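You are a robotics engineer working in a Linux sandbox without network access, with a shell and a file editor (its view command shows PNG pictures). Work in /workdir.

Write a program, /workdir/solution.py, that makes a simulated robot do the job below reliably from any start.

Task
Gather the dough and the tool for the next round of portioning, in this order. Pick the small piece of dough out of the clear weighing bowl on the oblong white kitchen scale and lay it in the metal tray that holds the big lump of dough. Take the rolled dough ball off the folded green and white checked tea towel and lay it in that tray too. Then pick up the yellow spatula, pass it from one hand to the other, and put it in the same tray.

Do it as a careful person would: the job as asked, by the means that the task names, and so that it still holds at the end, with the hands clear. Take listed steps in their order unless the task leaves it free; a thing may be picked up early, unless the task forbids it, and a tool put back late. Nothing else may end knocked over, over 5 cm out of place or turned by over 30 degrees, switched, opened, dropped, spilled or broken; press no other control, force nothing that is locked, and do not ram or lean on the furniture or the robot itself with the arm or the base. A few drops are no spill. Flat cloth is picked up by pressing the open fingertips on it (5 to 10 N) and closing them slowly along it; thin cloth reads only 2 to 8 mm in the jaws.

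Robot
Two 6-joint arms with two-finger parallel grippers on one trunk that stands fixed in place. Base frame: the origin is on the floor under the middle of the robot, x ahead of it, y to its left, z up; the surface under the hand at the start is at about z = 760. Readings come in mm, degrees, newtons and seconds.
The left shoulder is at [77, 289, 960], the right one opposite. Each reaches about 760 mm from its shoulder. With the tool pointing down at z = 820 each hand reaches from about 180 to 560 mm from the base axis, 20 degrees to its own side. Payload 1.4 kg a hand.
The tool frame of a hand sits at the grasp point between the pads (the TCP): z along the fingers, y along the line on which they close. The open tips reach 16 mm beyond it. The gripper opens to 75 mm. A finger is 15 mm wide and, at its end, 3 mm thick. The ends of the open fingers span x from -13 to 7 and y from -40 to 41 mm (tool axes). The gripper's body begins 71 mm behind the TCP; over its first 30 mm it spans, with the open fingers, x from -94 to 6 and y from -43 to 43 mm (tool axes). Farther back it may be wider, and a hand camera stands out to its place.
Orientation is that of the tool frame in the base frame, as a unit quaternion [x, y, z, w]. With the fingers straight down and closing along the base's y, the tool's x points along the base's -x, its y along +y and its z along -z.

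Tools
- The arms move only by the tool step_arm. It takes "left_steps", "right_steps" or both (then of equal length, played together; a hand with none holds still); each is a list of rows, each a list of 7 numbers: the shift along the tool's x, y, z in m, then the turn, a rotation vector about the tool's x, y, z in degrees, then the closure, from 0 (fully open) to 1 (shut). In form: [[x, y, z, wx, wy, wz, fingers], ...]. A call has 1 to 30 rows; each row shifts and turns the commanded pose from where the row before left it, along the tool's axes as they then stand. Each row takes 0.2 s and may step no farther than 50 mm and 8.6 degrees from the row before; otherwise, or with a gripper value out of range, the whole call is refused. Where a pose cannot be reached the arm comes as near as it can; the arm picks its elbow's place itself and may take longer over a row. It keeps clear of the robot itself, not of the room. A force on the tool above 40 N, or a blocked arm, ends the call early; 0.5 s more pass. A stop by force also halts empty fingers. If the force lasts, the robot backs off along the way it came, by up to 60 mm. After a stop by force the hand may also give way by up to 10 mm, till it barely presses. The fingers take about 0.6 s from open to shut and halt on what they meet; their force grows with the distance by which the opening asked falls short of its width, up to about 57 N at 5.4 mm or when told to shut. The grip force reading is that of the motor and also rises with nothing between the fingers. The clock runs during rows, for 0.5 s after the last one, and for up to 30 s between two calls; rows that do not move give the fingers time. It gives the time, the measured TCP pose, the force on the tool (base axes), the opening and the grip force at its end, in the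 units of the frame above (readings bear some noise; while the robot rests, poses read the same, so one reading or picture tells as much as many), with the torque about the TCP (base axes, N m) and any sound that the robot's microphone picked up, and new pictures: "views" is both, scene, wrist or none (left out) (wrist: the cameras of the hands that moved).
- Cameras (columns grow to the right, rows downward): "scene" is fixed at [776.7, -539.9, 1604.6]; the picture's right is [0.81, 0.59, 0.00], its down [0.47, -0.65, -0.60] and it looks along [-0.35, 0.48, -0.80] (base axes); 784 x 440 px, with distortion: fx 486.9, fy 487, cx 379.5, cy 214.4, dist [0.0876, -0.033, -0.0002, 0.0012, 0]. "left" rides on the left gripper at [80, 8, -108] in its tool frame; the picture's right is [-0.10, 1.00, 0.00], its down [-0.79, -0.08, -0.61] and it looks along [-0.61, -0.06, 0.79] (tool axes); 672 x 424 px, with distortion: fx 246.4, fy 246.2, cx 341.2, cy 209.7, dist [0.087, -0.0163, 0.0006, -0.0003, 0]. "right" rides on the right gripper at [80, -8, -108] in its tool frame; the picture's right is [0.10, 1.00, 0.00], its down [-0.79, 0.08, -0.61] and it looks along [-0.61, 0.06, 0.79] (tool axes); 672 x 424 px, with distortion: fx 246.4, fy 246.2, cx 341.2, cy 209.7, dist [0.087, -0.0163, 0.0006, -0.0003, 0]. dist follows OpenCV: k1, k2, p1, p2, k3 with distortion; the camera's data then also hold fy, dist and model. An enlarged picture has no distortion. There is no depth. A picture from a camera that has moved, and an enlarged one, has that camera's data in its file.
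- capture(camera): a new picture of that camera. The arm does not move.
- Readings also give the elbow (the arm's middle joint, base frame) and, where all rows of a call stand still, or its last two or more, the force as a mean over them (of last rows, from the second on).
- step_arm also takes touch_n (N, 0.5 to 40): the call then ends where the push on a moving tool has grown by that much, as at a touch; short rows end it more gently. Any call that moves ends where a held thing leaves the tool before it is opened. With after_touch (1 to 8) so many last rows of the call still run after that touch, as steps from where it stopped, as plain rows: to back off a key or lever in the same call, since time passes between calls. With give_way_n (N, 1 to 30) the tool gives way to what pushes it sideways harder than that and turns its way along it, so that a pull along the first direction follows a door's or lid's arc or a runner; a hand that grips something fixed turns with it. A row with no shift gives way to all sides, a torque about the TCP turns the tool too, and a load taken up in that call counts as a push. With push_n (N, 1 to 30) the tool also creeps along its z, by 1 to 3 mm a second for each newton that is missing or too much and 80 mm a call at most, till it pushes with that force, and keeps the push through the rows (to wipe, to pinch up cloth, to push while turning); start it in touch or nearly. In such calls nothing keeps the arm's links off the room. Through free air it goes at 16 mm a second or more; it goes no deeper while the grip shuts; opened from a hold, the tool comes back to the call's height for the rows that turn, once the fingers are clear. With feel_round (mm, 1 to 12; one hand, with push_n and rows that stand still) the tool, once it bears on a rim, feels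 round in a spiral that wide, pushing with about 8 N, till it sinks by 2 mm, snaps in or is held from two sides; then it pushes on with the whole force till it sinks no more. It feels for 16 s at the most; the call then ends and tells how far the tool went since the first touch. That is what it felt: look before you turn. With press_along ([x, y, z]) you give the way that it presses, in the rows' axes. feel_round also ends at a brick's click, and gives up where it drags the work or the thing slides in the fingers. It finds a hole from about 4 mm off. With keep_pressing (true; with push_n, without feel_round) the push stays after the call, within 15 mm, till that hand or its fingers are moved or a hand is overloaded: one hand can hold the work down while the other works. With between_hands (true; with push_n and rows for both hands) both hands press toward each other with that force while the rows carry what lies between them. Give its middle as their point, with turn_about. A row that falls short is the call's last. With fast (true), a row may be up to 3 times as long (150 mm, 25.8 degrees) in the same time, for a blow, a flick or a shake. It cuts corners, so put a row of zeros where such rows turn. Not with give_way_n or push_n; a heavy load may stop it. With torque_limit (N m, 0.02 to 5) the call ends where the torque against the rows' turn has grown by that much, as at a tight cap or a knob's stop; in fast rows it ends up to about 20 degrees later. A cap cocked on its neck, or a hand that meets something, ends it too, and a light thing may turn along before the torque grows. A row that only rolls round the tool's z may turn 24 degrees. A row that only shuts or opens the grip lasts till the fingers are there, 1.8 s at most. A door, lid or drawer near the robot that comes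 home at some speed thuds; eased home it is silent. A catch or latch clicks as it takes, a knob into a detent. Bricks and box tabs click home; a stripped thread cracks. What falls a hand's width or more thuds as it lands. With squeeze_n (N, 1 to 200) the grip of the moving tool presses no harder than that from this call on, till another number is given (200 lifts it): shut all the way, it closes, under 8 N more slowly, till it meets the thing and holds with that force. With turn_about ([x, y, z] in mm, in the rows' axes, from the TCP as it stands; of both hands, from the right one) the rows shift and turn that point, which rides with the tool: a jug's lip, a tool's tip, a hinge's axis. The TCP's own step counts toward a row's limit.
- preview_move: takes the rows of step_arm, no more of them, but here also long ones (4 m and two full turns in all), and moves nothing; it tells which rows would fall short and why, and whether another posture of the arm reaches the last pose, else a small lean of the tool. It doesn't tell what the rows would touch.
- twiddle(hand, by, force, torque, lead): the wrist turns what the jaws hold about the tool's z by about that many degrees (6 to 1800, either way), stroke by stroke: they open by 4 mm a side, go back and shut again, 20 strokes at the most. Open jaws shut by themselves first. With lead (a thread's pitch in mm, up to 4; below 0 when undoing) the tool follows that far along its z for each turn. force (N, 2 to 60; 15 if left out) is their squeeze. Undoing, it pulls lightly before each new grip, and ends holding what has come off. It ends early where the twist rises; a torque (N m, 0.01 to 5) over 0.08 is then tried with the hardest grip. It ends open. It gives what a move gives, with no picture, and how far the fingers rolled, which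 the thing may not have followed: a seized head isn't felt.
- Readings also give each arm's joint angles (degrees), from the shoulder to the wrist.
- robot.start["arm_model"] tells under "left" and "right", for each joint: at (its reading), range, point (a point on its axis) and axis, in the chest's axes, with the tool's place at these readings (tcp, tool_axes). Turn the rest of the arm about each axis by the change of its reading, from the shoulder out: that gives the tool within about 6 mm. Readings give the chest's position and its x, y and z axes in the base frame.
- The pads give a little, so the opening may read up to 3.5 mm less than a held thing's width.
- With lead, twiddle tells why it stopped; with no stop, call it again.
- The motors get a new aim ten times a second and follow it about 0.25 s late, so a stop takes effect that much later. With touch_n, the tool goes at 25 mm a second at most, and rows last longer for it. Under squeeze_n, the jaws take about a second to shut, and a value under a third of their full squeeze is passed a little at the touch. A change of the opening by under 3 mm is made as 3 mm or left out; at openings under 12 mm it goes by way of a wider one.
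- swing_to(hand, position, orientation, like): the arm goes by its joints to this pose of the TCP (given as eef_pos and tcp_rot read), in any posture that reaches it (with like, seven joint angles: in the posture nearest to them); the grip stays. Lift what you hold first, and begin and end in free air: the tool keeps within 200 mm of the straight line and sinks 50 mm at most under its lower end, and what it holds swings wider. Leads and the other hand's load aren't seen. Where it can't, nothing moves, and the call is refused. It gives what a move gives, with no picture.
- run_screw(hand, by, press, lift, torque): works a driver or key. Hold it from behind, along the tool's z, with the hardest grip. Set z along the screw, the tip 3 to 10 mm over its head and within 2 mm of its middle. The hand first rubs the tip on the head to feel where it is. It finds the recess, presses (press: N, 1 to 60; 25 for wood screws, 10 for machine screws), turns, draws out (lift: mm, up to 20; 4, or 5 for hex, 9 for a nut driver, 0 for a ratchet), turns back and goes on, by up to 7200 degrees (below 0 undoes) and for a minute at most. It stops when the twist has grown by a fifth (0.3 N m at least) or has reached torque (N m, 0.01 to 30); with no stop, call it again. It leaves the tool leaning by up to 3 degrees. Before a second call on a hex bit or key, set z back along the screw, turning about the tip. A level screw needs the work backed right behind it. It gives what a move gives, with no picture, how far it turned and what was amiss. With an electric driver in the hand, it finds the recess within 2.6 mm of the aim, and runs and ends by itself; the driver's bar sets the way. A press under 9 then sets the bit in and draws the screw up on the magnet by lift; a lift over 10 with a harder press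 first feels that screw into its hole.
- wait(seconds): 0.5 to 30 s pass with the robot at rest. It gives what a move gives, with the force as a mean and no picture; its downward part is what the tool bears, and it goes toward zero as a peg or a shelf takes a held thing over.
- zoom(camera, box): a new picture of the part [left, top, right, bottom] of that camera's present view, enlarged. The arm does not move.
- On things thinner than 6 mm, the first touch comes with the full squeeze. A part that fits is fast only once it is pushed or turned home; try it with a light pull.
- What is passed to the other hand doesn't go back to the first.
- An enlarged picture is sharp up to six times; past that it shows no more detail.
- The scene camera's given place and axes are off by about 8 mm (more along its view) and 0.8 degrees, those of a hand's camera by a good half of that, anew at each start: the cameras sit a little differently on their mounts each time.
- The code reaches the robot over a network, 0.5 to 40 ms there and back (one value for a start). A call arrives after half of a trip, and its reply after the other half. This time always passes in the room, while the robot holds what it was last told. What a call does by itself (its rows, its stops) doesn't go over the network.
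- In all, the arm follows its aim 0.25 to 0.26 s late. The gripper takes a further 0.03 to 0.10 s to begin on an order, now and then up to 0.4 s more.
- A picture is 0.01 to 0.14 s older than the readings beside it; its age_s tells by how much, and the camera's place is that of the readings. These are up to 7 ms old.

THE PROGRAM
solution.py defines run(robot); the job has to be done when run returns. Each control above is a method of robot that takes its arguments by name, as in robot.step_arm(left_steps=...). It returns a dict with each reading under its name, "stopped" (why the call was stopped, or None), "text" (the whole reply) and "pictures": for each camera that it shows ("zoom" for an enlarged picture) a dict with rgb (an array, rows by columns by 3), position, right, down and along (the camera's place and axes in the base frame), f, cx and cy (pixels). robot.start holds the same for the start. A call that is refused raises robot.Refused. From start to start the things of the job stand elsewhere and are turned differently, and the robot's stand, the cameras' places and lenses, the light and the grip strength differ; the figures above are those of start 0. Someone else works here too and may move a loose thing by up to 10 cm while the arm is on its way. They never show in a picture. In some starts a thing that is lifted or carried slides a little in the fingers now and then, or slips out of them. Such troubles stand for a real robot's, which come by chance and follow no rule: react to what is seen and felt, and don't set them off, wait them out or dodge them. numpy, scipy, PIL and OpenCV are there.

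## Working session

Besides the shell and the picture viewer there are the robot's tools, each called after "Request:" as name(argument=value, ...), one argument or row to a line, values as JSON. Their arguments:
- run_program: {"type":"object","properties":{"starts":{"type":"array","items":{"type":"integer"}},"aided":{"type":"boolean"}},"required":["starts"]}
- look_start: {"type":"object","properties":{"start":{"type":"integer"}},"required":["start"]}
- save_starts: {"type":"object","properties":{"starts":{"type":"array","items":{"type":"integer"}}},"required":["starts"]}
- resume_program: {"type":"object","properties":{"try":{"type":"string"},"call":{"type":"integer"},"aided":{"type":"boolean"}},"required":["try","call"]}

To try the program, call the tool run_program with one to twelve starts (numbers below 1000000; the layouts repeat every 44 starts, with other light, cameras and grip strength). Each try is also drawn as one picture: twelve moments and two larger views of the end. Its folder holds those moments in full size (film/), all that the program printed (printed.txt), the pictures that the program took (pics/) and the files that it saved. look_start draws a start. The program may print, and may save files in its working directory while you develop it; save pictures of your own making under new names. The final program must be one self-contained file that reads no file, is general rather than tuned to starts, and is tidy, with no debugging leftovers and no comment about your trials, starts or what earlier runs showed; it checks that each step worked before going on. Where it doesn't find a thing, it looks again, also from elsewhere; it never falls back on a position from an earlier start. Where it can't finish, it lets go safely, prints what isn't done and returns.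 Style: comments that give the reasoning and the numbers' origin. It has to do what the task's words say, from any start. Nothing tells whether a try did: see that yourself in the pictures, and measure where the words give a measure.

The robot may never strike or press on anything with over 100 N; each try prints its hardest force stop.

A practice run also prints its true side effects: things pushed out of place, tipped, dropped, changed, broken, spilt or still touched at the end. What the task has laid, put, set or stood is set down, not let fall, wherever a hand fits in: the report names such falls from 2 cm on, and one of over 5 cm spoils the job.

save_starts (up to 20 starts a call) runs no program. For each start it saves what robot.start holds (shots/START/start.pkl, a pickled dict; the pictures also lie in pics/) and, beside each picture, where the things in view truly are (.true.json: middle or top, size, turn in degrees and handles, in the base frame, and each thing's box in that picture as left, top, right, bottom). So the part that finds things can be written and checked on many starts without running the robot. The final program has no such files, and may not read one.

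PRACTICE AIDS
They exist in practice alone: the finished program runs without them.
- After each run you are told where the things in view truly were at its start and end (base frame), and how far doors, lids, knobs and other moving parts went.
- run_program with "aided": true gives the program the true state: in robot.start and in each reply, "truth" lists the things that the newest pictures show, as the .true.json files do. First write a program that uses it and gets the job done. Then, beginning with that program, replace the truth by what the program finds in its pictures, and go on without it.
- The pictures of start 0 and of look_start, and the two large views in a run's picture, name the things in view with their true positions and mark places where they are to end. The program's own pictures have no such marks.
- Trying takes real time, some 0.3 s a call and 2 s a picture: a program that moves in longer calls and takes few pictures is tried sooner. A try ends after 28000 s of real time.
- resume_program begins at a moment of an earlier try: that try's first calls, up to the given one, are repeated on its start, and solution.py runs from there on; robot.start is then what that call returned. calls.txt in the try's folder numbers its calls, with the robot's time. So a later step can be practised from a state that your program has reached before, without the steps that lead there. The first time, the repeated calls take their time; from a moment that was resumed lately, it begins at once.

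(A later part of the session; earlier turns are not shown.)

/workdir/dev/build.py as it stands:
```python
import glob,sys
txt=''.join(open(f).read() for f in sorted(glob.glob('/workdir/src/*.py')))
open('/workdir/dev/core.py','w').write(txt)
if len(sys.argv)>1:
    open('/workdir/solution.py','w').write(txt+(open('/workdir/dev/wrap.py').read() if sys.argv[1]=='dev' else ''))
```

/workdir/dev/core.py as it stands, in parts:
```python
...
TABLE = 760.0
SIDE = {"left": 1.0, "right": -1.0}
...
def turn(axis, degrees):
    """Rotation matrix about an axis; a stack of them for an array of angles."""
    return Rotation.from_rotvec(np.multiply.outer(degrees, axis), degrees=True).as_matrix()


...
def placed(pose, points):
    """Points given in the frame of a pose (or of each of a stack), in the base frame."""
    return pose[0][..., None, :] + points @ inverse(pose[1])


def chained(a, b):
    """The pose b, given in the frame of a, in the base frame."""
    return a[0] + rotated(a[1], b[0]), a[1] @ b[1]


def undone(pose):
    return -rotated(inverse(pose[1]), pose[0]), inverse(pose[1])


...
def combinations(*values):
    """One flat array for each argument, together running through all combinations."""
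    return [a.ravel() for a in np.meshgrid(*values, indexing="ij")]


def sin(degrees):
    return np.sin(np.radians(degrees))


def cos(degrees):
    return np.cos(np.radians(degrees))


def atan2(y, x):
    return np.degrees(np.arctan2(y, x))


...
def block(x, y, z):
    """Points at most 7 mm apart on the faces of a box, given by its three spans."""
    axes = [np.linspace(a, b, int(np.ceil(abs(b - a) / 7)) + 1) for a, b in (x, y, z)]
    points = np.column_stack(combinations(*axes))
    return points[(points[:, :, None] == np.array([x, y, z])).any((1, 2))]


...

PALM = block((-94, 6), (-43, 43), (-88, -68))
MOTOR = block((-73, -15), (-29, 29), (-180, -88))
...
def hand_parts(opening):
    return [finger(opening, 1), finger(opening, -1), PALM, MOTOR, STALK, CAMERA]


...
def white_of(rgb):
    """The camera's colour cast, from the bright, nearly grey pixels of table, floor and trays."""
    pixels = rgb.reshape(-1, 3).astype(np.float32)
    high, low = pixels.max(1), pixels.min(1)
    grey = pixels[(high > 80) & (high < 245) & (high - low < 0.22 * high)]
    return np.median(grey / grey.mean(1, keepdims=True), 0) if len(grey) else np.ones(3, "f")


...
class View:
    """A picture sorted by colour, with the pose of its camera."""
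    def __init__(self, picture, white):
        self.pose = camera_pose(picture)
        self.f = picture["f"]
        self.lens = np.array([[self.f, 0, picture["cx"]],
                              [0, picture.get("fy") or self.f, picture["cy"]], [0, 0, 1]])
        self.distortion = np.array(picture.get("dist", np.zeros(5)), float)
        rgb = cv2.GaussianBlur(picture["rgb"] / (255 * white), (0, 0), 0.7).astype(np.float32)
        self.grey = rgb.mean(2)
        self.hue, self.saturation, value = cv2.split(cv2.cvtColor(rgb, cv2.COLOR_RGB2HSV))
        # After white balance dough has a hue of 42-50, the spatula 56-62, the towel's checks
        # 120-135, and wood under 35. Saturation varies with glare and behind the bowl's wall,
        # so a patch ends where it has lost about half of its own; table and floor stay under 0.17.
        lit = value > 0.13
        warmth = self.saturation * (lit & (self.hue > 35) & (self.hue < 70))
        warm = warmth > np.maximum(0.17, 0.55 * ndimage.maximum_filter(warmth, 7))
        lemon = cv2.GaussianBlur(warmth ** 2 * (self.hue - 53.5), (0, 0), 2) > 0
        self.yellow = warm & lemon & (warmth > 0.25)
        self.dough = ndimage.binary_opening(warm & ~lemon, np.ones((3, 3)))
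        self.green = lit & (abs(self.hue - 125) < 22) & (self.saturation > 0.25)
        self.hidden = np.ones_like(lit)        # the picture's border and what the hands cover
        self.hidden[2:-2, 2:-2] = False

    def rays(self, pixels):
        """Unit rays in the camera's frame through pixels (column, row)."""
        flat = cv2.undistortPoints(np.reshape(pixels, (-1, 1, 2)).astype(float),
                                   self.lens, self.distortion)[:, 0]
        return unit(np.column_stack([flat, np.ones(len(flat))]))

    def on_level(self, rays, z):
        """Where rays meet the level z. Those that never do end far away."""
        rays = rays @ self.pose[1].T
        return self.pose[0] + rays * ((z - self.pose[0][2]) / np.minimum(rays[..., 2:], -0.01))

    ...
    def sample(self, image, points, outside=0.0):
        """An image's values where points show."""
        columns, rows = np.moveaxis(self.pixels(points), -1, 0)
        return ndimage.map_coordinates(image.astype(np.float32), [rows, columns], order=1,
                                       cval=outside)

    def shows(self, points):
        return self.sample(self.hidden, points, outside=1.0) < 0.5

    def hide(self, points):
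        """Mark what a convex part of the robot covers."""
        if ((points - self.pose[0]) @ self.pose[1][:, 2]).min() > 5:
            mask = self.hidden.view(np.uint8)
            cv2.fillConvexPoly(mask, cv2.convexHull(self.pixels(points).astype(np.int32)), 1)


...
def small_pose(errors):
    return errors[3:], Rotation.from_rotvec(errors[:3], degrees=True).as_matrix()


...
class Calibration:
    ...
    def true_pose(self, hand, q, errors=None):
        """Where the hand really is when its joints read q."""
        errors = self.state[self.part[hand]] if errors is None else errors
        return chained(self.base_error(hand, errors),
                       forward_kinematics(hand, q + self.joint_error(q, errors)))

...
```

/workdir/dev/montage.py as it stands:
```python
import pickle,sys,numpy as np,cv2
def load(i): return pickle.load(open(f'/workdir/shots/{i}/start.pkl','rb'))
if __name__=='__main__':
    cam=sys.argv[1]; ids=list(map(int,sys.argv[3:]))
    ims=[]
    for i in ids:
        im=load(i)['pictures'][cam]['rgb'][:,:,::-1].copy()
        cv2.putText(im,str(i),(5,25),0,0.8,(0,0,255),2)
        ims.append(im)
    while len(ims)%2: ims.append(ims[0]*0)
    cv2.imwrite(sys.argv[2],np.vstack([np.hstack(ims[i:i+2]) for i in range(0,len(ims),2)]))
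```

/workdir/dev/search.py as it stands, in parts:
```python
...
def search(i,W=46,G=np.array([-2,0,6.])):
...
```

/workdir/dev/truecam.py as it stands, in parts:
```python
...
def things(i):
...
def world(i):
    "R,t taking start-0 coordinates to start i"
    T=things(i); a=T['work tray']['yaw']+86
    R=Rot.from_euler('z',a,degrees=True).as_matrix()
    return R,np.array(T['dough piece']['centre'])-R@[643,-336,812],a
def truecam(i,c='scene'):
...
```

View /workdir/dev/m1.png

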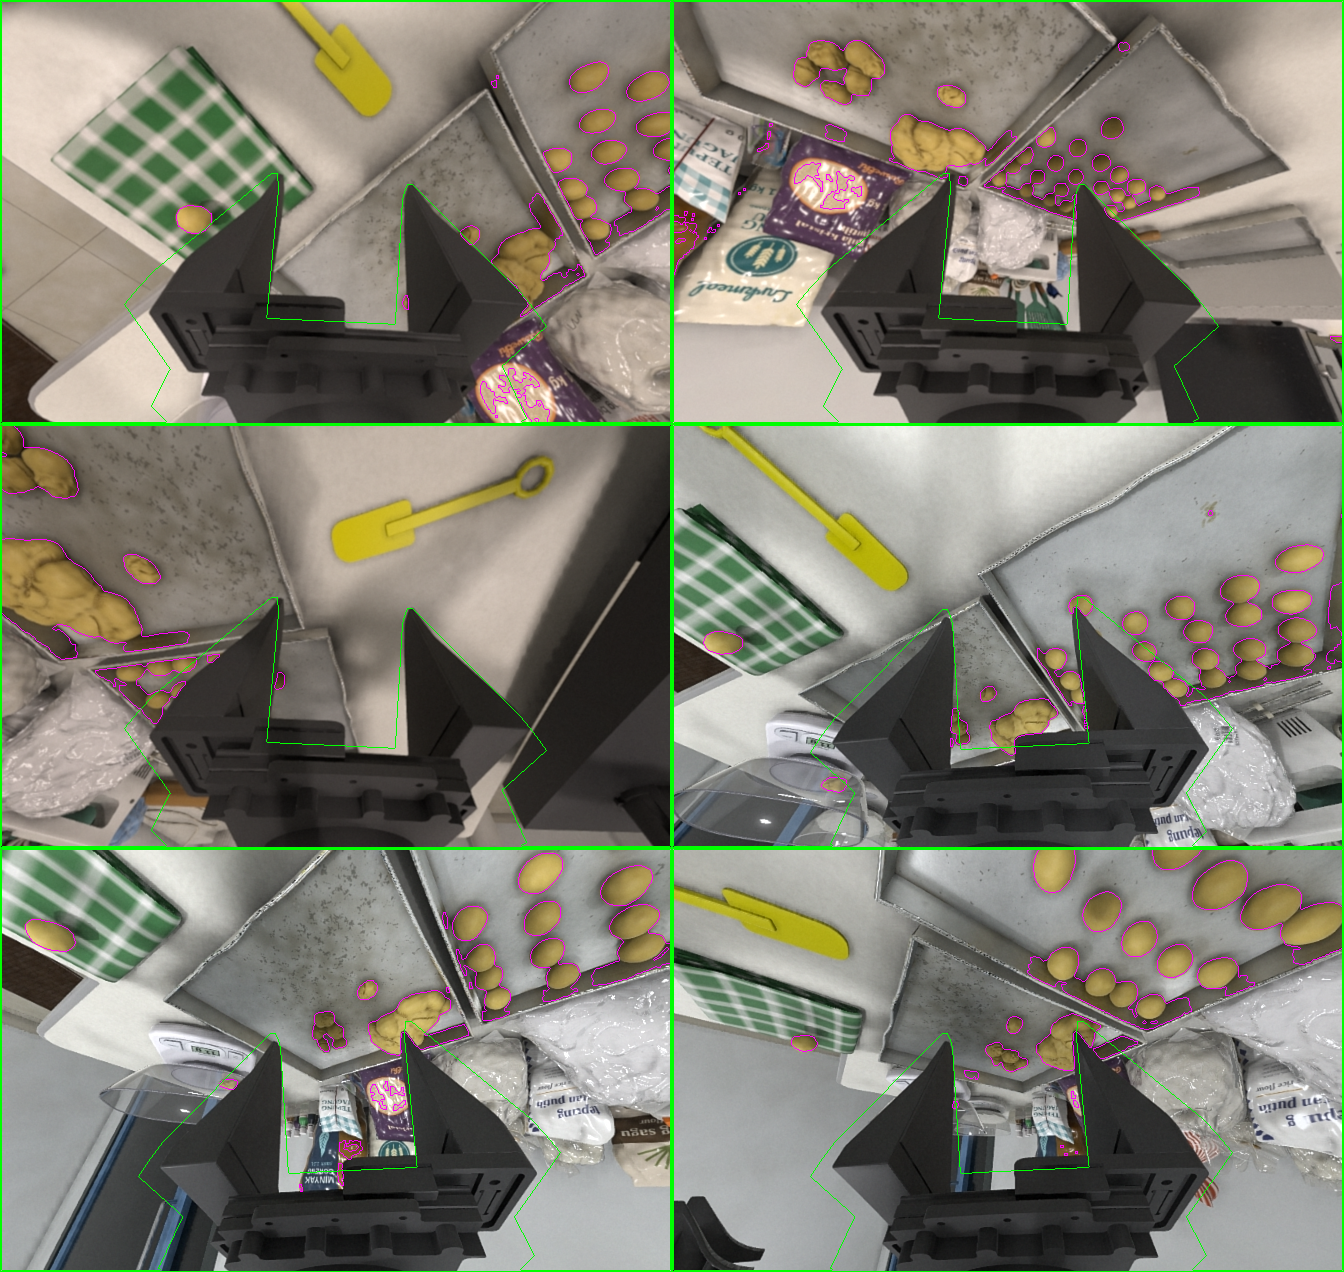

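```bash
cd /workdir; python - <<'E'
f='src/b_view.py'; s=open(f).read()
a=s.index('        # After white balance'); b=s.index('        self.hidden = np.ones_like')
s=s[:a]+'''        # After white balance dough has a hue of 42-50, the spatula 56-62, the towel's checks
        # 120-135, and wood under 35. Dough has a saturation of 0.45 and its reflections half
        # of that. The others vary with glare, so they end where they lose a share of their own.
        lit = value > 0.13
        warmth = self.saturation * (lit & (self.hue > 35) & (self.hue < 70))
        lemon = cv2.GaussianBlur(warmth ** 2 * (self.hue - 53.5), (0, 0), 2) > 0
        self.dough = ndimage.binary_opening(~lemon & (warmth > 0.27), np.ones((3, 3)))
        self.yellow = lemon & (warmth > np.maximum(0.25, 0.55 * ndimage.maximum_filter(warmth, 7)))
        green = self.saturation * (lit & (abs(self.hue - 125) < 22))
        self.green = green > np.maximum(0.2, 0.7 * ndimage.maximum_filter(green, 15))
'''+s[b:]
open(f,'w').write(s)
f='src/a_base.py'; s=open(f).read()
s=s.replace("(-88, -68))","(-88, -64))")
open(f,'w').write(s)
E
python dev/build.py; cat > dev/t_spat.py <<'E'
import sys; sys.path.insert(0,'/workdir/dev')
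from core import *
import pickle,re
from truecam import things
np.set_printoptions(precision=2,suppress=True,linewidth=190)
def rbox(s,t,a,b,w,r):
    x,y=abs(s-(a+b)/2)-(b-a)/2+r,abs(t)-w+r
    return np.hypot(np.maximum(x,0),np.maximum(y,0))+np.minimum(np.maximum(x,y),0)-r
def dist(pose,C,D,m):
    o,d=(C-pose[0])@pose[1],D@pose[1]
    def at(z): p=o+d*((z-o[2])/d[:,2:]); return p[:,0],p[:,1]
    out=[]
    for z in (m[8],m[9]):
        s,t=at(z); w=m[1]+m[12]*(s+50)/40; out.append(rbox(s,t,-92,m[0],w,np.where(s<-55,m[2],m[3])))
    for z in (m[10],m[11]):
        s,t=at(z); out.append(rbox(s,t,-41,m[5]-m[6]+2,m[4]+m[13]*(s-20)/40,0)); out.append(abs(np.hypot(s-m[5],t)-(m[6]+m[7])/2)-(m[6]-m[7])/2)
    return np.min(out,0)
V=[];P0=[];ims=[]
for st in (19,31,24):
    s=pickle.load(open(f'shots/{st}/start.pkl','rb')); T=things(st)['spatula']; pose=(np.array(T['centre']),turn(Z,T['yaw']+180))
    for h in SIDE:
        f=f'runs/006_start{st}/log_{h}.pkl'; L=pickle.load(open(f,'rb')); R,C=pickle.load(open(f+'.ba','rb'))
        cnt=np.array(re.search(r'\[(.*)\]',open(f'dev/ba_{st}_{h}.txt').readline()).group(1).split(),int)
        for k in range(len(L)):
            if cnt[k]<30: continue
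            p=L[k][2]['pictures'][h]; v=View(p,white_of(s['pictures'][h]['rgb'])); v.pose=(C[k],R[k])
            for part in hand_parts(75): v.hide(placed(chained(v.pose,undone(Calibration(s).mount[h])),part))
            if not v.shows(placed(pose,np.array([[x,y,0] for x in (-95,0,95) for y in (-15,15)]))).all(): continue
            m=v.yellow; e=m&~ndimage.binary_erosion(m); r,c=np.nonzero(e); D=v.rays(np.c_[c,r])@R[k].T
            X_=v.on_level(v.rays(np.c_[c,r]),763); ok=np.linalg.norm(X_-pose[0],axis=1)<110
            V.append((C[k],D[ok],pose,np.linalg.norm(C[k]-pose[0])/246,(st,h,k)))
            a,b=np.meshgrid(np.arange(-105,105,0.33),np.arange(-32,32,0.33))
            G=placed(pose,np.stack([a,b,0*a],-1).reshape(-1,3)); ims.append(np.stack([v.sample(p['rgb'][...,i],G) for i in (2,1,0)],-1).reshape(*a.shape,3))
print(len(V),[v[4] for v in V])
m0=np.array([-16.5,20,14,3,6.2,77.5,14.5,7,-2,2,-3.5,3.5,0,0])
def res(x):
    o=[]
    for i,(C,D,pose,px,_) in enumerate(V):
        d=x[14+5*i:19+5*i]; o.append(dist((pose[0]+d[:3],turn(Z,d[3])@pose[1]),C,D,x[:14])/px-d[4]); o.append([d[2]/1,(d[4]+0.5)/0.3])
    return np.concatenate(o+[[(x[5]+x[6]-92)*10,(x[11]+x[10])*10]])
r=least_squares(res,np.r_[m0,np.zeros(5*len(V))],loss='soft_l1',f_scale=0.7)
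print(r.x[:14]); print(r.x[14:].reshape(-1,5)); print(np.std(r.fun))
cv2.imwrite('dev/m1.png',np.vstack([np.hstack(ims[i:i+2]) for i in range(0,min(10,len(ims)-1),2)]))
E
python dev/t_spat.py
```

```text
7 [(19, 'left', 0), (19, 'right', 4), (19, 'right', 14), (31, 'left', 14), (31, 'right', 14), (24, 'right', 1), (24, 'right', 3)]
[-15.29  20.48  16.24   5.77   5.94  77.85  14.09   8.02  -3.23  -0.63  -3.89   3.9   -0.12  -0.28]
[[ 1.54  0.41 -0.14 -0.55 -1.41]
 [ 0.43 -0.48  1.28 -0.55 -1.35]
 [ 1.01  0.94 -2.22 -0.36 -1.5 ]
 [-0.09 -0.17  0.39 -0.38 -0.8 ]
 [ 0.75 -0.15  1.29 -1.12 -2.02]
 [-0.26 -0.64 -0.56 -0.27 -0.74]
 [ 0.15 -1.03  0.23 -0.2  -0.64]]
1.347097540368077[ WARN:0@13.720] global loadsave.cpp:1063 imwrite_ Unsupported depth image for selected encoder is fallbacked to CV_8U.
```

View /workdir/dev/m1.png

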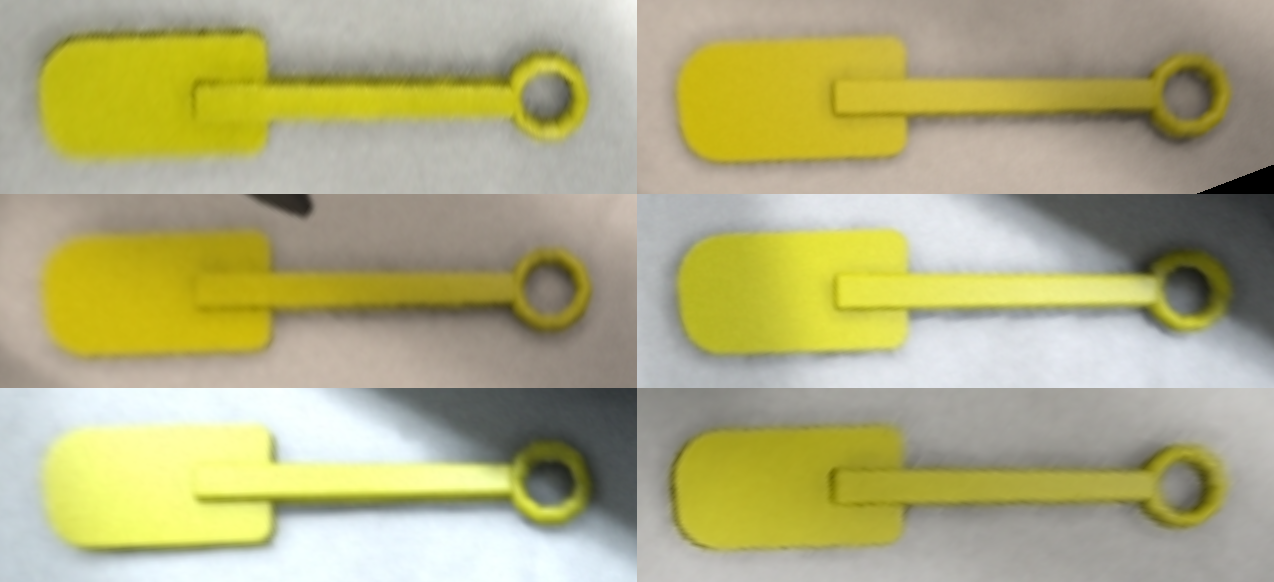

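```bash
cd /workdir; cat > src/d_find.py <<'E'

# ---------------------------------------------------------------- the things and their shapes
# Sizes are measured from top-down pictures. A thing that lies level has a "lie": x, y and yaw.

def level_pose(lie, z):
    return np.array([lie[0], lie[1], z]), turn(Z, lie[2])


def own_plane(lie, points):
    """The x and y of points in a level thing's own frame."""
    return ((points[..., :2] - lie[:2]) @ turn(Z, lie[2])[:2, :2]).T


# The spatula's frame: the origin in the middle of its length, x toward the ring, z up.
SPATULA_LEVEL = TABLE + 3.5            # the handle is 7 thick and 11.6 wide
SPATULA_ENDS = np.array([[-91.5, 0, -2.0], [77.5, 0, 0]])     # blade's tip, ring's middle
SPATULA = np.vstack([block((-91, -17), (-20, 20), (-3.5, 0)), block((-17, 65), (-6, 6), (-3.5, 3.5)),
                     block((65, 91), (-12, 12), (-3.5, 3.5))])


def off_spatula(origin, rays):
    """By how much rays from one origin (all in the spatula's frame) miss it; below 0 they hit."""
    def crossing(z):
        return (origin + rays * (z - origin[2]) / rays[:, 2:]).T[:2]

    def off_box(x, y, start, end, half_width, corner):
        x, y = abs(x - (start + end) / 2) - (end - start) / 2 + corner, abs(y) - half_width + corner
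        return np.hypot(x.clip(0), y.clip(0)) + np.maximum(x, y).clip(None, 0) - corner

    misses = []
    for face in (-1, 1):
        x, y = crossing(-2 + 1.3 * face)
        misses.append(off_box(x, y, -91.5, -16.5, 20, np.where(x < -55, 15, 5)))
        misses.append(off_box(*crossing(3.5 * face), -41, 66, 5.8, 0))
        x, y = crossing(1.5 * face)
        misses.append(abs(np.hypot(x - 77.5, y) - 10.4) - 3.1)
    return np.min(misses, 0)


def yellow_outline(view, keep):
    """Rays through the edge of the yellow patches, where keep(rays) holds and nothing cuts them."""
    edge = view.yellow & ~ndimage.binary_erosion(view.yellow)
    rows, columns = np.nonzero(edge & ~ndimage.binary_dilation(view.hidden, iterations=2))
    if not len(rows):
        return np.zeros((0, 3))
    rays = view.rays(np.column_stack([columns, rows]))
    rays = rays[keep(rays)]
    return rays[::len(rays) // 400 + 1]


def fit_spatula(outlines, guess, play):
    """Fit the spatula to outlines [(view, rays)], near a guess and within play (3 turns, 3 shifts).

    Returns the pose and the share of the outline that it explains.
    """
    def misses(x):
        pose = chained(guess, small_pose(x[:6] * play))
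        out = []
        for view, rays in outlines:
            origin, rot = chained(undone(pose), view.pose)
            pixel = np.linalg.norm(origin) / view.f
            out.append(off_spatula(origin, rays @ rot.T) / pixel + 0.7 + 0.25 * x[6])
        return np.concatenate(out)

    def weighed(x, width):
        # The edges of things in front of it fall inside the outline, so big misses count little.
        # Neighbouring pixels err alike, so each counts as a third.
        miss = misses(x)
        return np.r_[np.sign(miss) * width * np.sqrt(np.log1p((miss / width) ** 2)) / 3, x]

    x = np.zeros(7)                    # the last is by how much blur has fattened the patch
    for width in (6.0, 1.0):
        x = least_squares(weighed, x, args=(width,), diff_step=None, max_nfev=25, ftol=1e-4).x
    return chained(guess, small_pose(x[:6] * play)), np.mean(abs(misses(x)) < 2)


def find_spatula(view, level=SPATULA_LEVEL, play=(1, 1, 20, 30, 30, 3)):
    """The pose of the spatula, lying about level, or None."""
    labels, _ = ndimage.label(ndimage.binary_dilation(view.yellow, iterations=2))
    patches = ndimage.value_indices(labels * view.yellow, ignore_value=0).values()
    for rows, columns in sorted(patches, key=lambda patch: -len(patch[0]))[:2]:
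        points = view.on_level(view.rays(np.column_stack([columns, rows])), level)
        middle = points.mean(0)
        axis = np.linalg.svd(points - middle, full_matrices=False)[2][0]
        along = (points - middle) @ axis
        rays = yellow_outline(view, lambda r: np.linalg.norm(
            view.on_level(r, level) - middle, axis=1) < 170)
        if len(rays) < 50 or not 70 < np.ptp(along) < 260:
            continue
        # Either end may be the blade, and either may be hidden.
        fits = [fit_spatula([(view, rays)], (middle + axis * (end - 91 * np.sign(end)),
                                             turn(Z, atan2(axis[1], axis[0]) + flip)), np.array(play))
                for flip in (0, 180)
                for end in (along.min(), along.max())[:1 if np.ptp(along) > 170 else 2]]
        pose, share = max(fits, key=lambda fit: fit[1])
        if share > 0.75:
            return pose
    return None


class Rim:
    """The outline of a tray's or bowl's rim: a superellipse of some power at some level."""

    def __init__(self, half_length, half_width, power, level):
        self.half, self.power, self.level = np.array([half_length, half_width]), power, level
        angles = np.arange(0, 360, 2.5)
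        points = np.array([cos(angles), sin(angles)])
        self.points = (points / self.share(*points)).T
        dx, dy = (np.roll(self.points, 1, 0) - np.roll(self.points, -1, 0)).T
        self.normals = atan2(dx, -dy)
        self.period = 90 if half_length == half_width else 180

    def share(self, x, y):
        """How far out points of its own plane lie: 0 in the middle, 1 at the rim."""
        return (abs(x / self.half[0]) ** self.power
                + abs(y / self.half[1]) ** self.power) ** (1 / self.power)

    def edges(self, views, around, reach):
        """A top-down map (1 mm) of the edges at the rim's level: e ** (2i * their direction)."""
        x, y = np.meshgrid(*[np.arange(-reach, reach + 1.0)] * 2, indexing="ij")
        points = np.stack([x + around[0], y + around[1], 0 * x + self.level], -1)
        total = 0
        for view in views:
            image = np.log(view.sample(view.grey, points) + 0.1)
            gx, gy = (ndimage.gaussian_filter(image, 1.0, order=o) for o in ((1, 0), (0, 1)))
            edge = ndimage.gaussian_filter((gx + 1j * gy) ** 2, 1.3)
            # Faint edges count nearly as much as strong ones; 1 % of brightness per mm is half.
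            total = total + edge / (abs(edge) + 0.01 ** 2) * ndimage.binary_erosion(
                view.shows(points), iterations=3)
        return total / len(views)

    def fit(self, views, inside, reach):
        """The lie, within reach of a point, at which most of the rim shows, and how much (0 to 1)."""
        span = int(reach + np.linalg.norm(self.points, axis=1).max()) + 15
        edges = self.edges(views, inside, span)

        def best(image, shifts, yaws):
            scores = []
            for yaw in yaws:
                points = self.points @ turn(Z, yaw)[:2, :2].T
                x, y = np.rint(shifts.T[:, :, None] + points.T[:, None] + span).astype(int)
                scores.append((image[x, y] @ np.exp(-2j * np.radians(self.normals + yaw))).real)
            scores = np.array(scores) / len(self.points)
            return [(scores[i, j], shifts[j], yaws[i]) for i, j in enumerate(scores.argmax(1))]

        def square(half, step):
            return np.column_stack(combinations(*[np.arange(-half, half + 0.1, step)] * 2))

        rough = best(ndimage.gaussian_filter(edges, 1.5), square(reach, 4), range(0, self.period, 3))
        fine = [fit for _, shift, yaw in sorted(rough, key=lambda fit: -fit[0])[:6]
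                for fit in best(edges, shift + square(4, 1), yaw + np.arange(-1.5, 2, 0.5))]
        score, shift, yaw = max(fine, key=lambda fit: fit[0])
        return np.r_[inside[:2] + shift, yaw], score


TRAY = Rim(144.0, 144.0, 30, TABLE + 27)
BOWL = Rim(124.0, 90.5, 2.8, TABLE + 104)

E
python dev/build.py; cat > dev/t_rim.py <<'E'
import sys; sys.path.insert(0,'/workdir/dev')
from core import *
import pickle,json,time
from truecam import things,truecam,world
np.set_printoptions(precision=1,suppress=True,linewidth=190)
for i in range(40):
    s=pickle.load(open(f'/workdir/shots/{i}/start.pkl','rb')); T=things(i); R,t0,a=world(i); cal=Calibration(s)
    p=truecam(i); v=View(p,white_of(p['rgb']))
    for h in SIDE:
        for part in hand_parts(75): v.hide(placed(cal.true_pose(h,cal.joints[h]),part))
    t=time.time(); lie,sc=TRAY.fit([v],R@[680,0,0]+t0,125); c=np.array(T['work tray']['centre'])
    o=[lie[:2]-c[:2],round((lie[2]-a-4+45)%90-45,1),round(sc,2)]
    lie,sc=BOWL.fit([v],np.array(T['dough piece']['centre']),85); c=R@[622,-379,0]+t0
    o+=['bowl',lie[:2]-c[:2],round((lie[2]-a-36+90)%180-90,1),round(sc,2)]
    o+=['false',round(BOWL.fit([v],R@[600,-100,0]+t0,85)[1],2),round(BOWL.fit([v],R@[880,100,0]+t0,85)[1],2),round(TRAY.fit([v],R@[900,-100,0]+t0,125)[1],2)]
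    t1=time.time(); S=find_spatula(v); tt=T.get('spatula')
    if S is not None and tt: o+=['spat',S[0]-tt['centre'],round((atan2(S[1][1,0],S[1][0,0])-tt['yaw'])%360-180,1)]
    else: o+=['NO SPAT',tt]
    print(i,*o,round((t1-t)/5,2),round(time.time()-t1,2))
E
python dev/t_rim.py
```

```text
0 [ 1. -2.] 0.0 0.94 bowl [0. 0.] 1.0 0.54 false 0.55 0.46 0.37 spat [-0.8  0.4  0.4] -0.9 0.68 0.23
1 [2. 0.] -1.0 0.81 bowl [-1.  3.] 0.0 0.83 false 0.53 0.25 0.25 spat [ 0.  -1.2  0.2] -1.1 0.92 0.08
2 [ 1. -2.] 0.0 0.91 bowl [-2.  0.] -0.5 0.86 false 0.52 0.46 0.38 spat [-1.5  0.4  0.4] 0.6 0.92 0.15
3 [ 1. -2.] -0.5 0.92 bowl [-1.  1.] -0.5 0.85 false 0.5 0.49 0.4 spat [ 1.  -1.   0.4] 0.1 0.89 0.16
4 [1. 0.] -1.0 0.9 bowl [-1.  1.] -0.5 0.83 false 0.52 0.52 0.31 spat [ 0.2 -2.1  0.4] 0.4 0.95 0.13
5 [ 3.6 -2.2] -0.5 0.81 bowl [-0.6 -1.7] 2.5 0.52 false 0.48 0.44 0.31 spat [-1.   0.1  0.5] 0.2 0.95 0.15
6 [ 0. -1.] -0.5 0.9 bowl [-1.  1.] -0.5 0.86 false 0.48 0.27 0.24 spat [-1.6 -0.6  0.4] 0.2 1.11 0.27
7 [ 1. -2.] 0.0 0.94 bowl [-2.  1.] -0.5 0.82 false 0.53 0.47 0.39 spat [-1.9  0.2  0.4] -0.7 0.99 0.15
8 [ 2. -1.] -0.5 0.88 bowl [-2.  2.] 0.0 0.73 false 0.58 0.3 0.29 spat [ 1.9 -0.5  0. ] 0.4 0.96 0.15
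9 [-2. -1.] -0.5 0.9 bowl [-4.  2.] 4.0 0.79 false 0.51 0.53 0.4 spat [-1.8 -0.5  0.4] 0.5 0.83 0.11
10 [ 0. -2.] -1.0 0.83 bowl [-2.  1.] -2.0 0.78 false 0.54 0.22 0.23 spat [ 0.9 -0.9 -0.3] -0.2 0.95 0.18
11 [ 3. -1.] -1.0 0.81 bowl [-1.  1.] -1.5 0.81 false 0.5 0.23 0.24 spat [ 0.4 -0.7 -0.1] -0.3 0.94 0.15
12 [ 0. -3.] 0.0 0.84 bowl [0. 1.] 0.0 0.53 false 0.47 0.42 0.29 spat [-1.7  0.8  0.6] 0.9 0.87 0.11
13 [ 1. -2.] 0.0 0.93 bowl [-1.  1.] 0.0 0.56 false 0.54 0.45 0.32 spat [-0.6 -2.3  0.4] 0.4 0.97 0.13
14 [ 2. -1.] -0.5 0.89 bowl [-1.  1.] 1.5 0.77 false 0.52 0.53 0.38 spat [-2.  -0.9  0.5] 0.0 0.87 0.1
15 [0. 0.] -0.5 0.88 bowl [-1.  2.] 2.5 0.86 false 0.56 0.2 0.22 spat [ 0.7 -0.2  0.4] 0.1 0.88 0.19
16 [1.8 0.4] 0.5 0.85 bowl [0.3 1.6] -0.5 0.55 false 0.49 0.42 0.29 spat [-0.6 -2.1  0.1] -0.6 0.89 0.11
17 [-1. -1.] -0.5 0.84 bowl [-2.  0.] 1.0 0.83 false 0.54 0.28 0.28 spat [ 2.5 -0.7 -0.2] 0.5 0.91 0.18
18 [-2. -4.] 0.5 0.7 bowl [-5. -2.] -1.0 0.67 false 0.4 0.43 0.32 spat [-0.7  0.1  0.4] -0.1 0.86 0.13
19 [ 2. -3.] -0.5 0.78 bowl [-1.  0.] -0.5 0.52 false 0.44 0.43 0.27 spat [0.1 1.1 0.4] -0.2 0.89 0.16
20 [ 1. -2.] 0.0 0.9 bowl [ 0. -1.] -1.0 0.79 false 0.53 0.23 0.23 spat [ 1.3 -1.9  0.5] -0.3 0.83 0.29
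21 [ 1. -3.] -0.5 0.94 bowl [-2.  1.] 0.5 0.6 false 0.56 0.46 0.36 spat [-2.   0.7  0.3] -0.2 0.93 0.15
22 [ 0. -2.] -0.5 0.85 bowl [-3.  2.] 0.5 0.85 false 0.54 0.26 0.23 spat [ 0.4 -0.4 -0.4] -0.4 0.96 0.2
23 [ 2. -1.] -1.5 0.86 bowl [-4.  1.] 1.0 0.82 false 0.57 0.26 0.23 spat [ 1.  -0.6  0. ] -0.8 0.94 0.16
24 [ 1. -2.] 0.0 0.87 bowl [-2.  1.] 1.0 0.8 false 0.5 0.3 0.25 spat [ 0.5 -1.5  0.4] -0.4 0.97 0.17
25 [-2.4  0.8] -0.5 0.79 bowl [ 0.4 -2.7] 1.5 0.56 false 0.47 0.37 0.25 spat [-1.9  0.4  0.3] -0.2 1.02 0.14
26 [2. 0.] -0.5 0.9 bowl [ 4. -2.] 2.0 0.61 false 0.5 0.51 0.35 spat [0.3 0.3 0.4] -0.4 0.86 0.13
27 [1. 2.] 0.0 0.81 bowl [-1. -2.] -1.0 0.5 false 0.45 0.42 0.27 spat [ 0.8 -1.9  0.1] 0.1 0.83 0.17
28 [0. 0.] -0.5 0.85 bowl [-3.  3.] -1.0 0.75 false 0.54 0.22 0.24 spat [-0.7 -0.4  0.3] -0.1 0.9 0.19
29 [ 1. -2.] -0.5 0.93 bowl [-1.  1.] -1.5 0.64 false 0.54 0.44 0.31 spat [-1.2 -0.7  0.4] 0.1 0.86 0.07
30 [3. 0.] 0.0 0.89 bowl [0. 2.] 1.0 0.67 false 0.53 0.49 0.35 spat [-0.9 -0.2  0.8] -0.3 1.0 0.08
31 [ 3. -2.] -1.0 0.82 bowl [-2.  3.] -1.0 0.71 false 0.49 0.2 0.23 spat [ 0.2 -0.4 -0.1] -0.7 0.85 0.11
32 [-0.4  0.8] 0.0 0.81 bowl [ 0.4 -1.7] 0.0 0.51 false 0.46 0.4 0.3 spat [-2.4 -0.6  0.2] 0.4 0.91 0.15
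33 [ 1. -1.] -0.5 0.95 bowl [-1.  2.] 0.5 0.85 false 0.52 0.5 0.43 spat [ 0.3 -0.1  0.3] 0.4 0.88 0.12
34 [-12.2 -36.6] -0.5 0.69 bowl [ 1.3 -0.4] 0.0 0.73 false 0.44 0.41 0.28 spat [0.3 4.2 0.5] -1.1 0.87 0.26
35 [ 0. -1.] -0.5 0.9 bowl [-2.  1.] 2.5 0.81 false 0.53 0.32 0.27 spat [ 0.4 -0.6 -0.2] 1.1 0.89 0.15
36 [2. 3.] 0.5 0.74 bowl [1. 0.] -1.0 0.74 false 0.48 0.42 0.28 spat [ 0.2 -3.1  0.4] -0.5 0.93 0.18
37 [1. 0.] -1.0 0.91 bowl [-2.  1.] -0.5 0.82 false 0.5 0.52 0.4 spat [-1.3 -0.5  0.4] -0.6 1.05 0.11
38 [ 2. -2.] 0.0 0.92 bowl [0. 0.] 1.0 0.58 false 0.45 0.41 0.34 spat [ 0.  -2.3 -0.1] 0.6 0.89 0.16
39 [-0.2 -1.6] -1.0 0.92 bowl [-1.7  2.6] 0.0 0.75 false 0.58 0.29 0.29 spat [ 0.2 -1.8  0. ] -0.2 0.81 0.1
```

```bash
cd /workdir; python - <<'E'
f='src/d_find.py'; s=open(f).read()
s=s.replace('''                scores.append((image[x, y] @ np.exp(-2j * np.radians(self.normals + yaw))).real)
            scores = np.array(scores) / len(self.points)
''','''                agreement = (image[x, y] * np.exp(-2j * np.radians(self.normals + yaw))).real
                scores.append((agreement * abs(agreement) ** 2).mean(1))
            scores = np.array(scores)
''')
open(f,'w').write(s)
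E
python dev/build.py; python dev/t_rim.py | cut -c1-100; python dev/montage.py scene dev/m1.png 34 18 36 26
```

```text
0 [ 1. -2.] 0.0 0.85 bowl [1. 0.] 1.0 0.4 false 0.41 0.34 0.29 spat [-0.8  0.4  0.4] -0.9 0.99 0.19
1 [2. 0.] -1.0 0.71 bowl [-1.  2.] 1.0 0.69 false 0.4 0.22 0.21 spat [ 0.  -1.2  0.2] -1.1 1.0 0.11
2 [ 1. -2.] 0.0 0.79 bowl [-2.  0.] -0.5 0.7 false 0.39 0.35 0.35 spat [-1.5  0.4  0.4] 0.6 0.93 0.1
3 [ 2. -2.] -0.5 0.83 bowl [-2.  0.] -0.5 0.68 false 0.37 0.36 0.37 spat [ 1.  -1.   0.4] 0.1 0.9 0.
4 [1. 1.] -1.5 0.78 bowl [-1.  1.] 0.5 0.62 false 0.39 0.37 0.26 spat [ 0.2 -2.1  0.4] 0.4 0.97 0.15
5 [-1.4  2.8] 0.0 0.68 bowl [-0.6 -0.7] 0.0 0.41 false 0.37 0.32 0.27 spat [-1.   0.1  0.5] 0.2 0.99
6 [ 0. -1.] -0.5 0.79 bowl [-1.  0.] -0.5 0.73 false 0.35 0.22 0.23 spat [-1.6 -0.6  0.4] 0.2 0.99 0
7 [ 1. -2.] 0.0 0.86 bowl [-2.  1.] -0.5 0.61 false 0.41 0.35 0.32 spat [-1.9  0.2  0.4] -0.7 0.98 0
8 [ 1. -2.] -1.0 0.78 bowl [-2.  2.] 0.0 0.57 false 0.41 0.24 0.23 spat [ 1.9 -0.5  0. ] 0.4 0.94 0.
9 [ 0. -2.] -0.5 0.8 bowl [-2.  2.] 0.5 0.62 false 0.4 0.38 0.34 spat [-1.8 -0.5  0.4] 0.5 1.04 0.11
10 [ 0. -2.] -1.0 0.74 bowl [-3.  1.] 0.0 0.62 false 0.38 0.18 0.22 spat [ 0.9 -0.9 -0.3] -0.2 0.88 
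11 [ 0. -1.] -0.5 0.72 bowl [-1.  1.] -1.5 0.63 false 0.41 0.2 0.24 spat [ 0.4 -0.7 -0.1] -0.3 1.03 
12 [0. 5.] -0.5 0.68 bowl [0. 1.] 0.0 0.43 false 0.32 0.32 0.23 spat [-1.7  0.8  0.6] 0.9 0.98 0.12
13 [ 0. -1.] 0.5 0.84 bowl [-1.  1.] 0.0 0.48 false 0.36 0.32 0.26 spat [-0.6 -2.3  0.4] 0.4 0.94 0.
14 [ 2. -1.] -0.5 0.76 bowl [-3.  0.] 0.0 0.55 false 0.37 0.39 0.33 spat [-2.  -0.9  0.5] 0.0 0.97 0
15 [0. 0.] -0.5 0.81 bowl [-1.  2.] 1.5 0.72 false 0.4 0.18 0.19 spat [ 0.7 -0.2  0.4] 0.1 0.87 0.16
16 [1.8 0.4] 0.5 0.73 bowl [0.3 1.6] -0.5 0.44 false 0.36 0.36 0.26 spat [-0.6 -2.1  0.1] -0.6 1.02 
17 [-1. -1.] -0.5 0.73 bowl [-1.  0.] 0.0 0.71 false 0.39 0.23 0.21 spat [ 2.5 -0.7 -0.2] 0.5 1.02 0
18 [-5. -4.] -0.5 0.53 bowl [-5. -2.] -0.5 0.49 false 0.28 0.34 0.23 spat [-0.7  0.1  0.4] -0.1 1.0 
19 [1. 5.] 0.5 0.65 bowl [0. 0.] -0.5 0.4 false 0.35 0.34 0.26 spat [0.1 1.1 0.4] -0.2 1.02 0.43
20 [ 1. -2.] 0.0 0.82 bowl [-1. -1.] -2.0 0.61 false 0.39 0.19 0.22 spat [ 1.3 -1.9  0.5] -0.3 1.07 
21 [ 1. -2.] -0.5 0.86 bowl [-2.  1.] -0.5 0.48 false 0.46 0.37 0.29 spat [-2.   0.7  0.3] -0.2 0.95
22 [ 0. -1.] -0.5 0.76 bowl [-3.  1.] 0.5 0.71 false 0.37 0.23 0.22 spat [ 0.4 -0.4 -0.4] -0.4 0.91 
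23 [ 1. -1.] -1.0 0.79 bowl [-3.  0.] 0.5 0.69 false 0.42 0.22 0.22 spat [ 1.  -0.6  0. ] -0.8 1.04 
24 [ 1. -2.] 0.0 0.77 bowl [-2.  0.] 0.0 0.64 false 0.35 0.24 0.23 spat [ 0.5 -1.5  0.4] -0.4 1.02 0
25 [-2.4  1.8] 0.0 0.65 bowl [-0.6 -1.7] -1.0 0.45 false 0.37 0.27 0.23 spat [-1.9  0.4  0.3] -0.2 0
26 [ 3. -1.] 0.0 0.77 bowl [ 2. -1.] -4.0 0.4 false 0.38 0.39 0.26 spat [0.3 0.3 0.4] -0.4 0.95 0.12
27 [1. 2.] 0.0 0.68 bowl [-1. -1.] 0.5 0.4 false 0.35 0.36 0.21 spat [ 0.8 -1.9  0.1] 0.1 0.93 0.16
28 [0. 0.] -0.5 0.75 bowl [-3.  2.] -0.5 0.59 false 0.42 0.18 0.24 spat [-0.7 -0.4  0.3] -0.1 0.96 0
29 [ 1. -2.] -0.5 0.84 bowl [-1.  0.] 1.0 0.56 false 0.38 0.37 0.27 spat [-1.2 -0.7  0.4] 0.1 0.93 0
30 [3. 0.] 0.0 0.75 bowl [0. 2.] -1.0 0.44 false 0.42 0.35 0.28 spat [-0.9 -0.2  0.8] -0.3 0.99 0.1
31 [ 3. -1.] -0.5 0.71 bowl [-2.  2.] -1.5 0.54 false 0.39 0.15 0.21 spat [ 0.2 -0.4 -0.1] -0.7 0.92
32 [-1.4  1.8] 0.0 0.69 bowl [ 0.4 -1.7] 1.0 0.43 false 0.36 0.33 0.22 spat [-2.4 -0.6  0.2] 0.4 0.9
33 [ 1. -2.] -0.5 0.88 bowl [-1.  2.] 0.5 0.69 false 0.4 0.37 0.36 spat [ 0.3 -0.1  0.3] 0.4 1.03 0.
34 [4.8 3.4] 0.5 0.6 bowl [ 1.3 -0.4] 0.0 0.56 false 0.32 0.35 0.24 spat [0.3 4.2 0.5] -1.1 0.93 0.2
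35 [ 0. -1.] -0.5 0.78 bowl [-2.  1.] 1.0 0.66 false 0.36 0.25 0.22 spat [ 0.4 -0.6 -0.2] 1.1 0.99 0
36 [1. 4.] 0.0 0.62 bowl [ 0. -1.] 0.5 0.59 false 0.32 0.39 0.23 spat [ 0.2 -3.1  0.4] -0.5 0.96 0.1
37 [1. 0.] -1.0 0.79 bowl [-2.  1.] -0.5 0.63 false 0.38 0.39 0.35 spat [-1.3 -0.5  0.4] -0.6 1.17 0
38 [ 2. -2.] 0.0 0.82 bowl [0. 0.] 1.0 0.48 false 0.35 0.32 0.26 spat [ 0.  -2.3 -0.1] 0.6 1.01 0.21
39 [-0.2 -1.6] -1.0 0.83 bowl [-1.7  3.6] 0.0 0.58 false 0.41 0.23 0.22 spat [ 0.2 -1.8  0. ] -0.2 0
```

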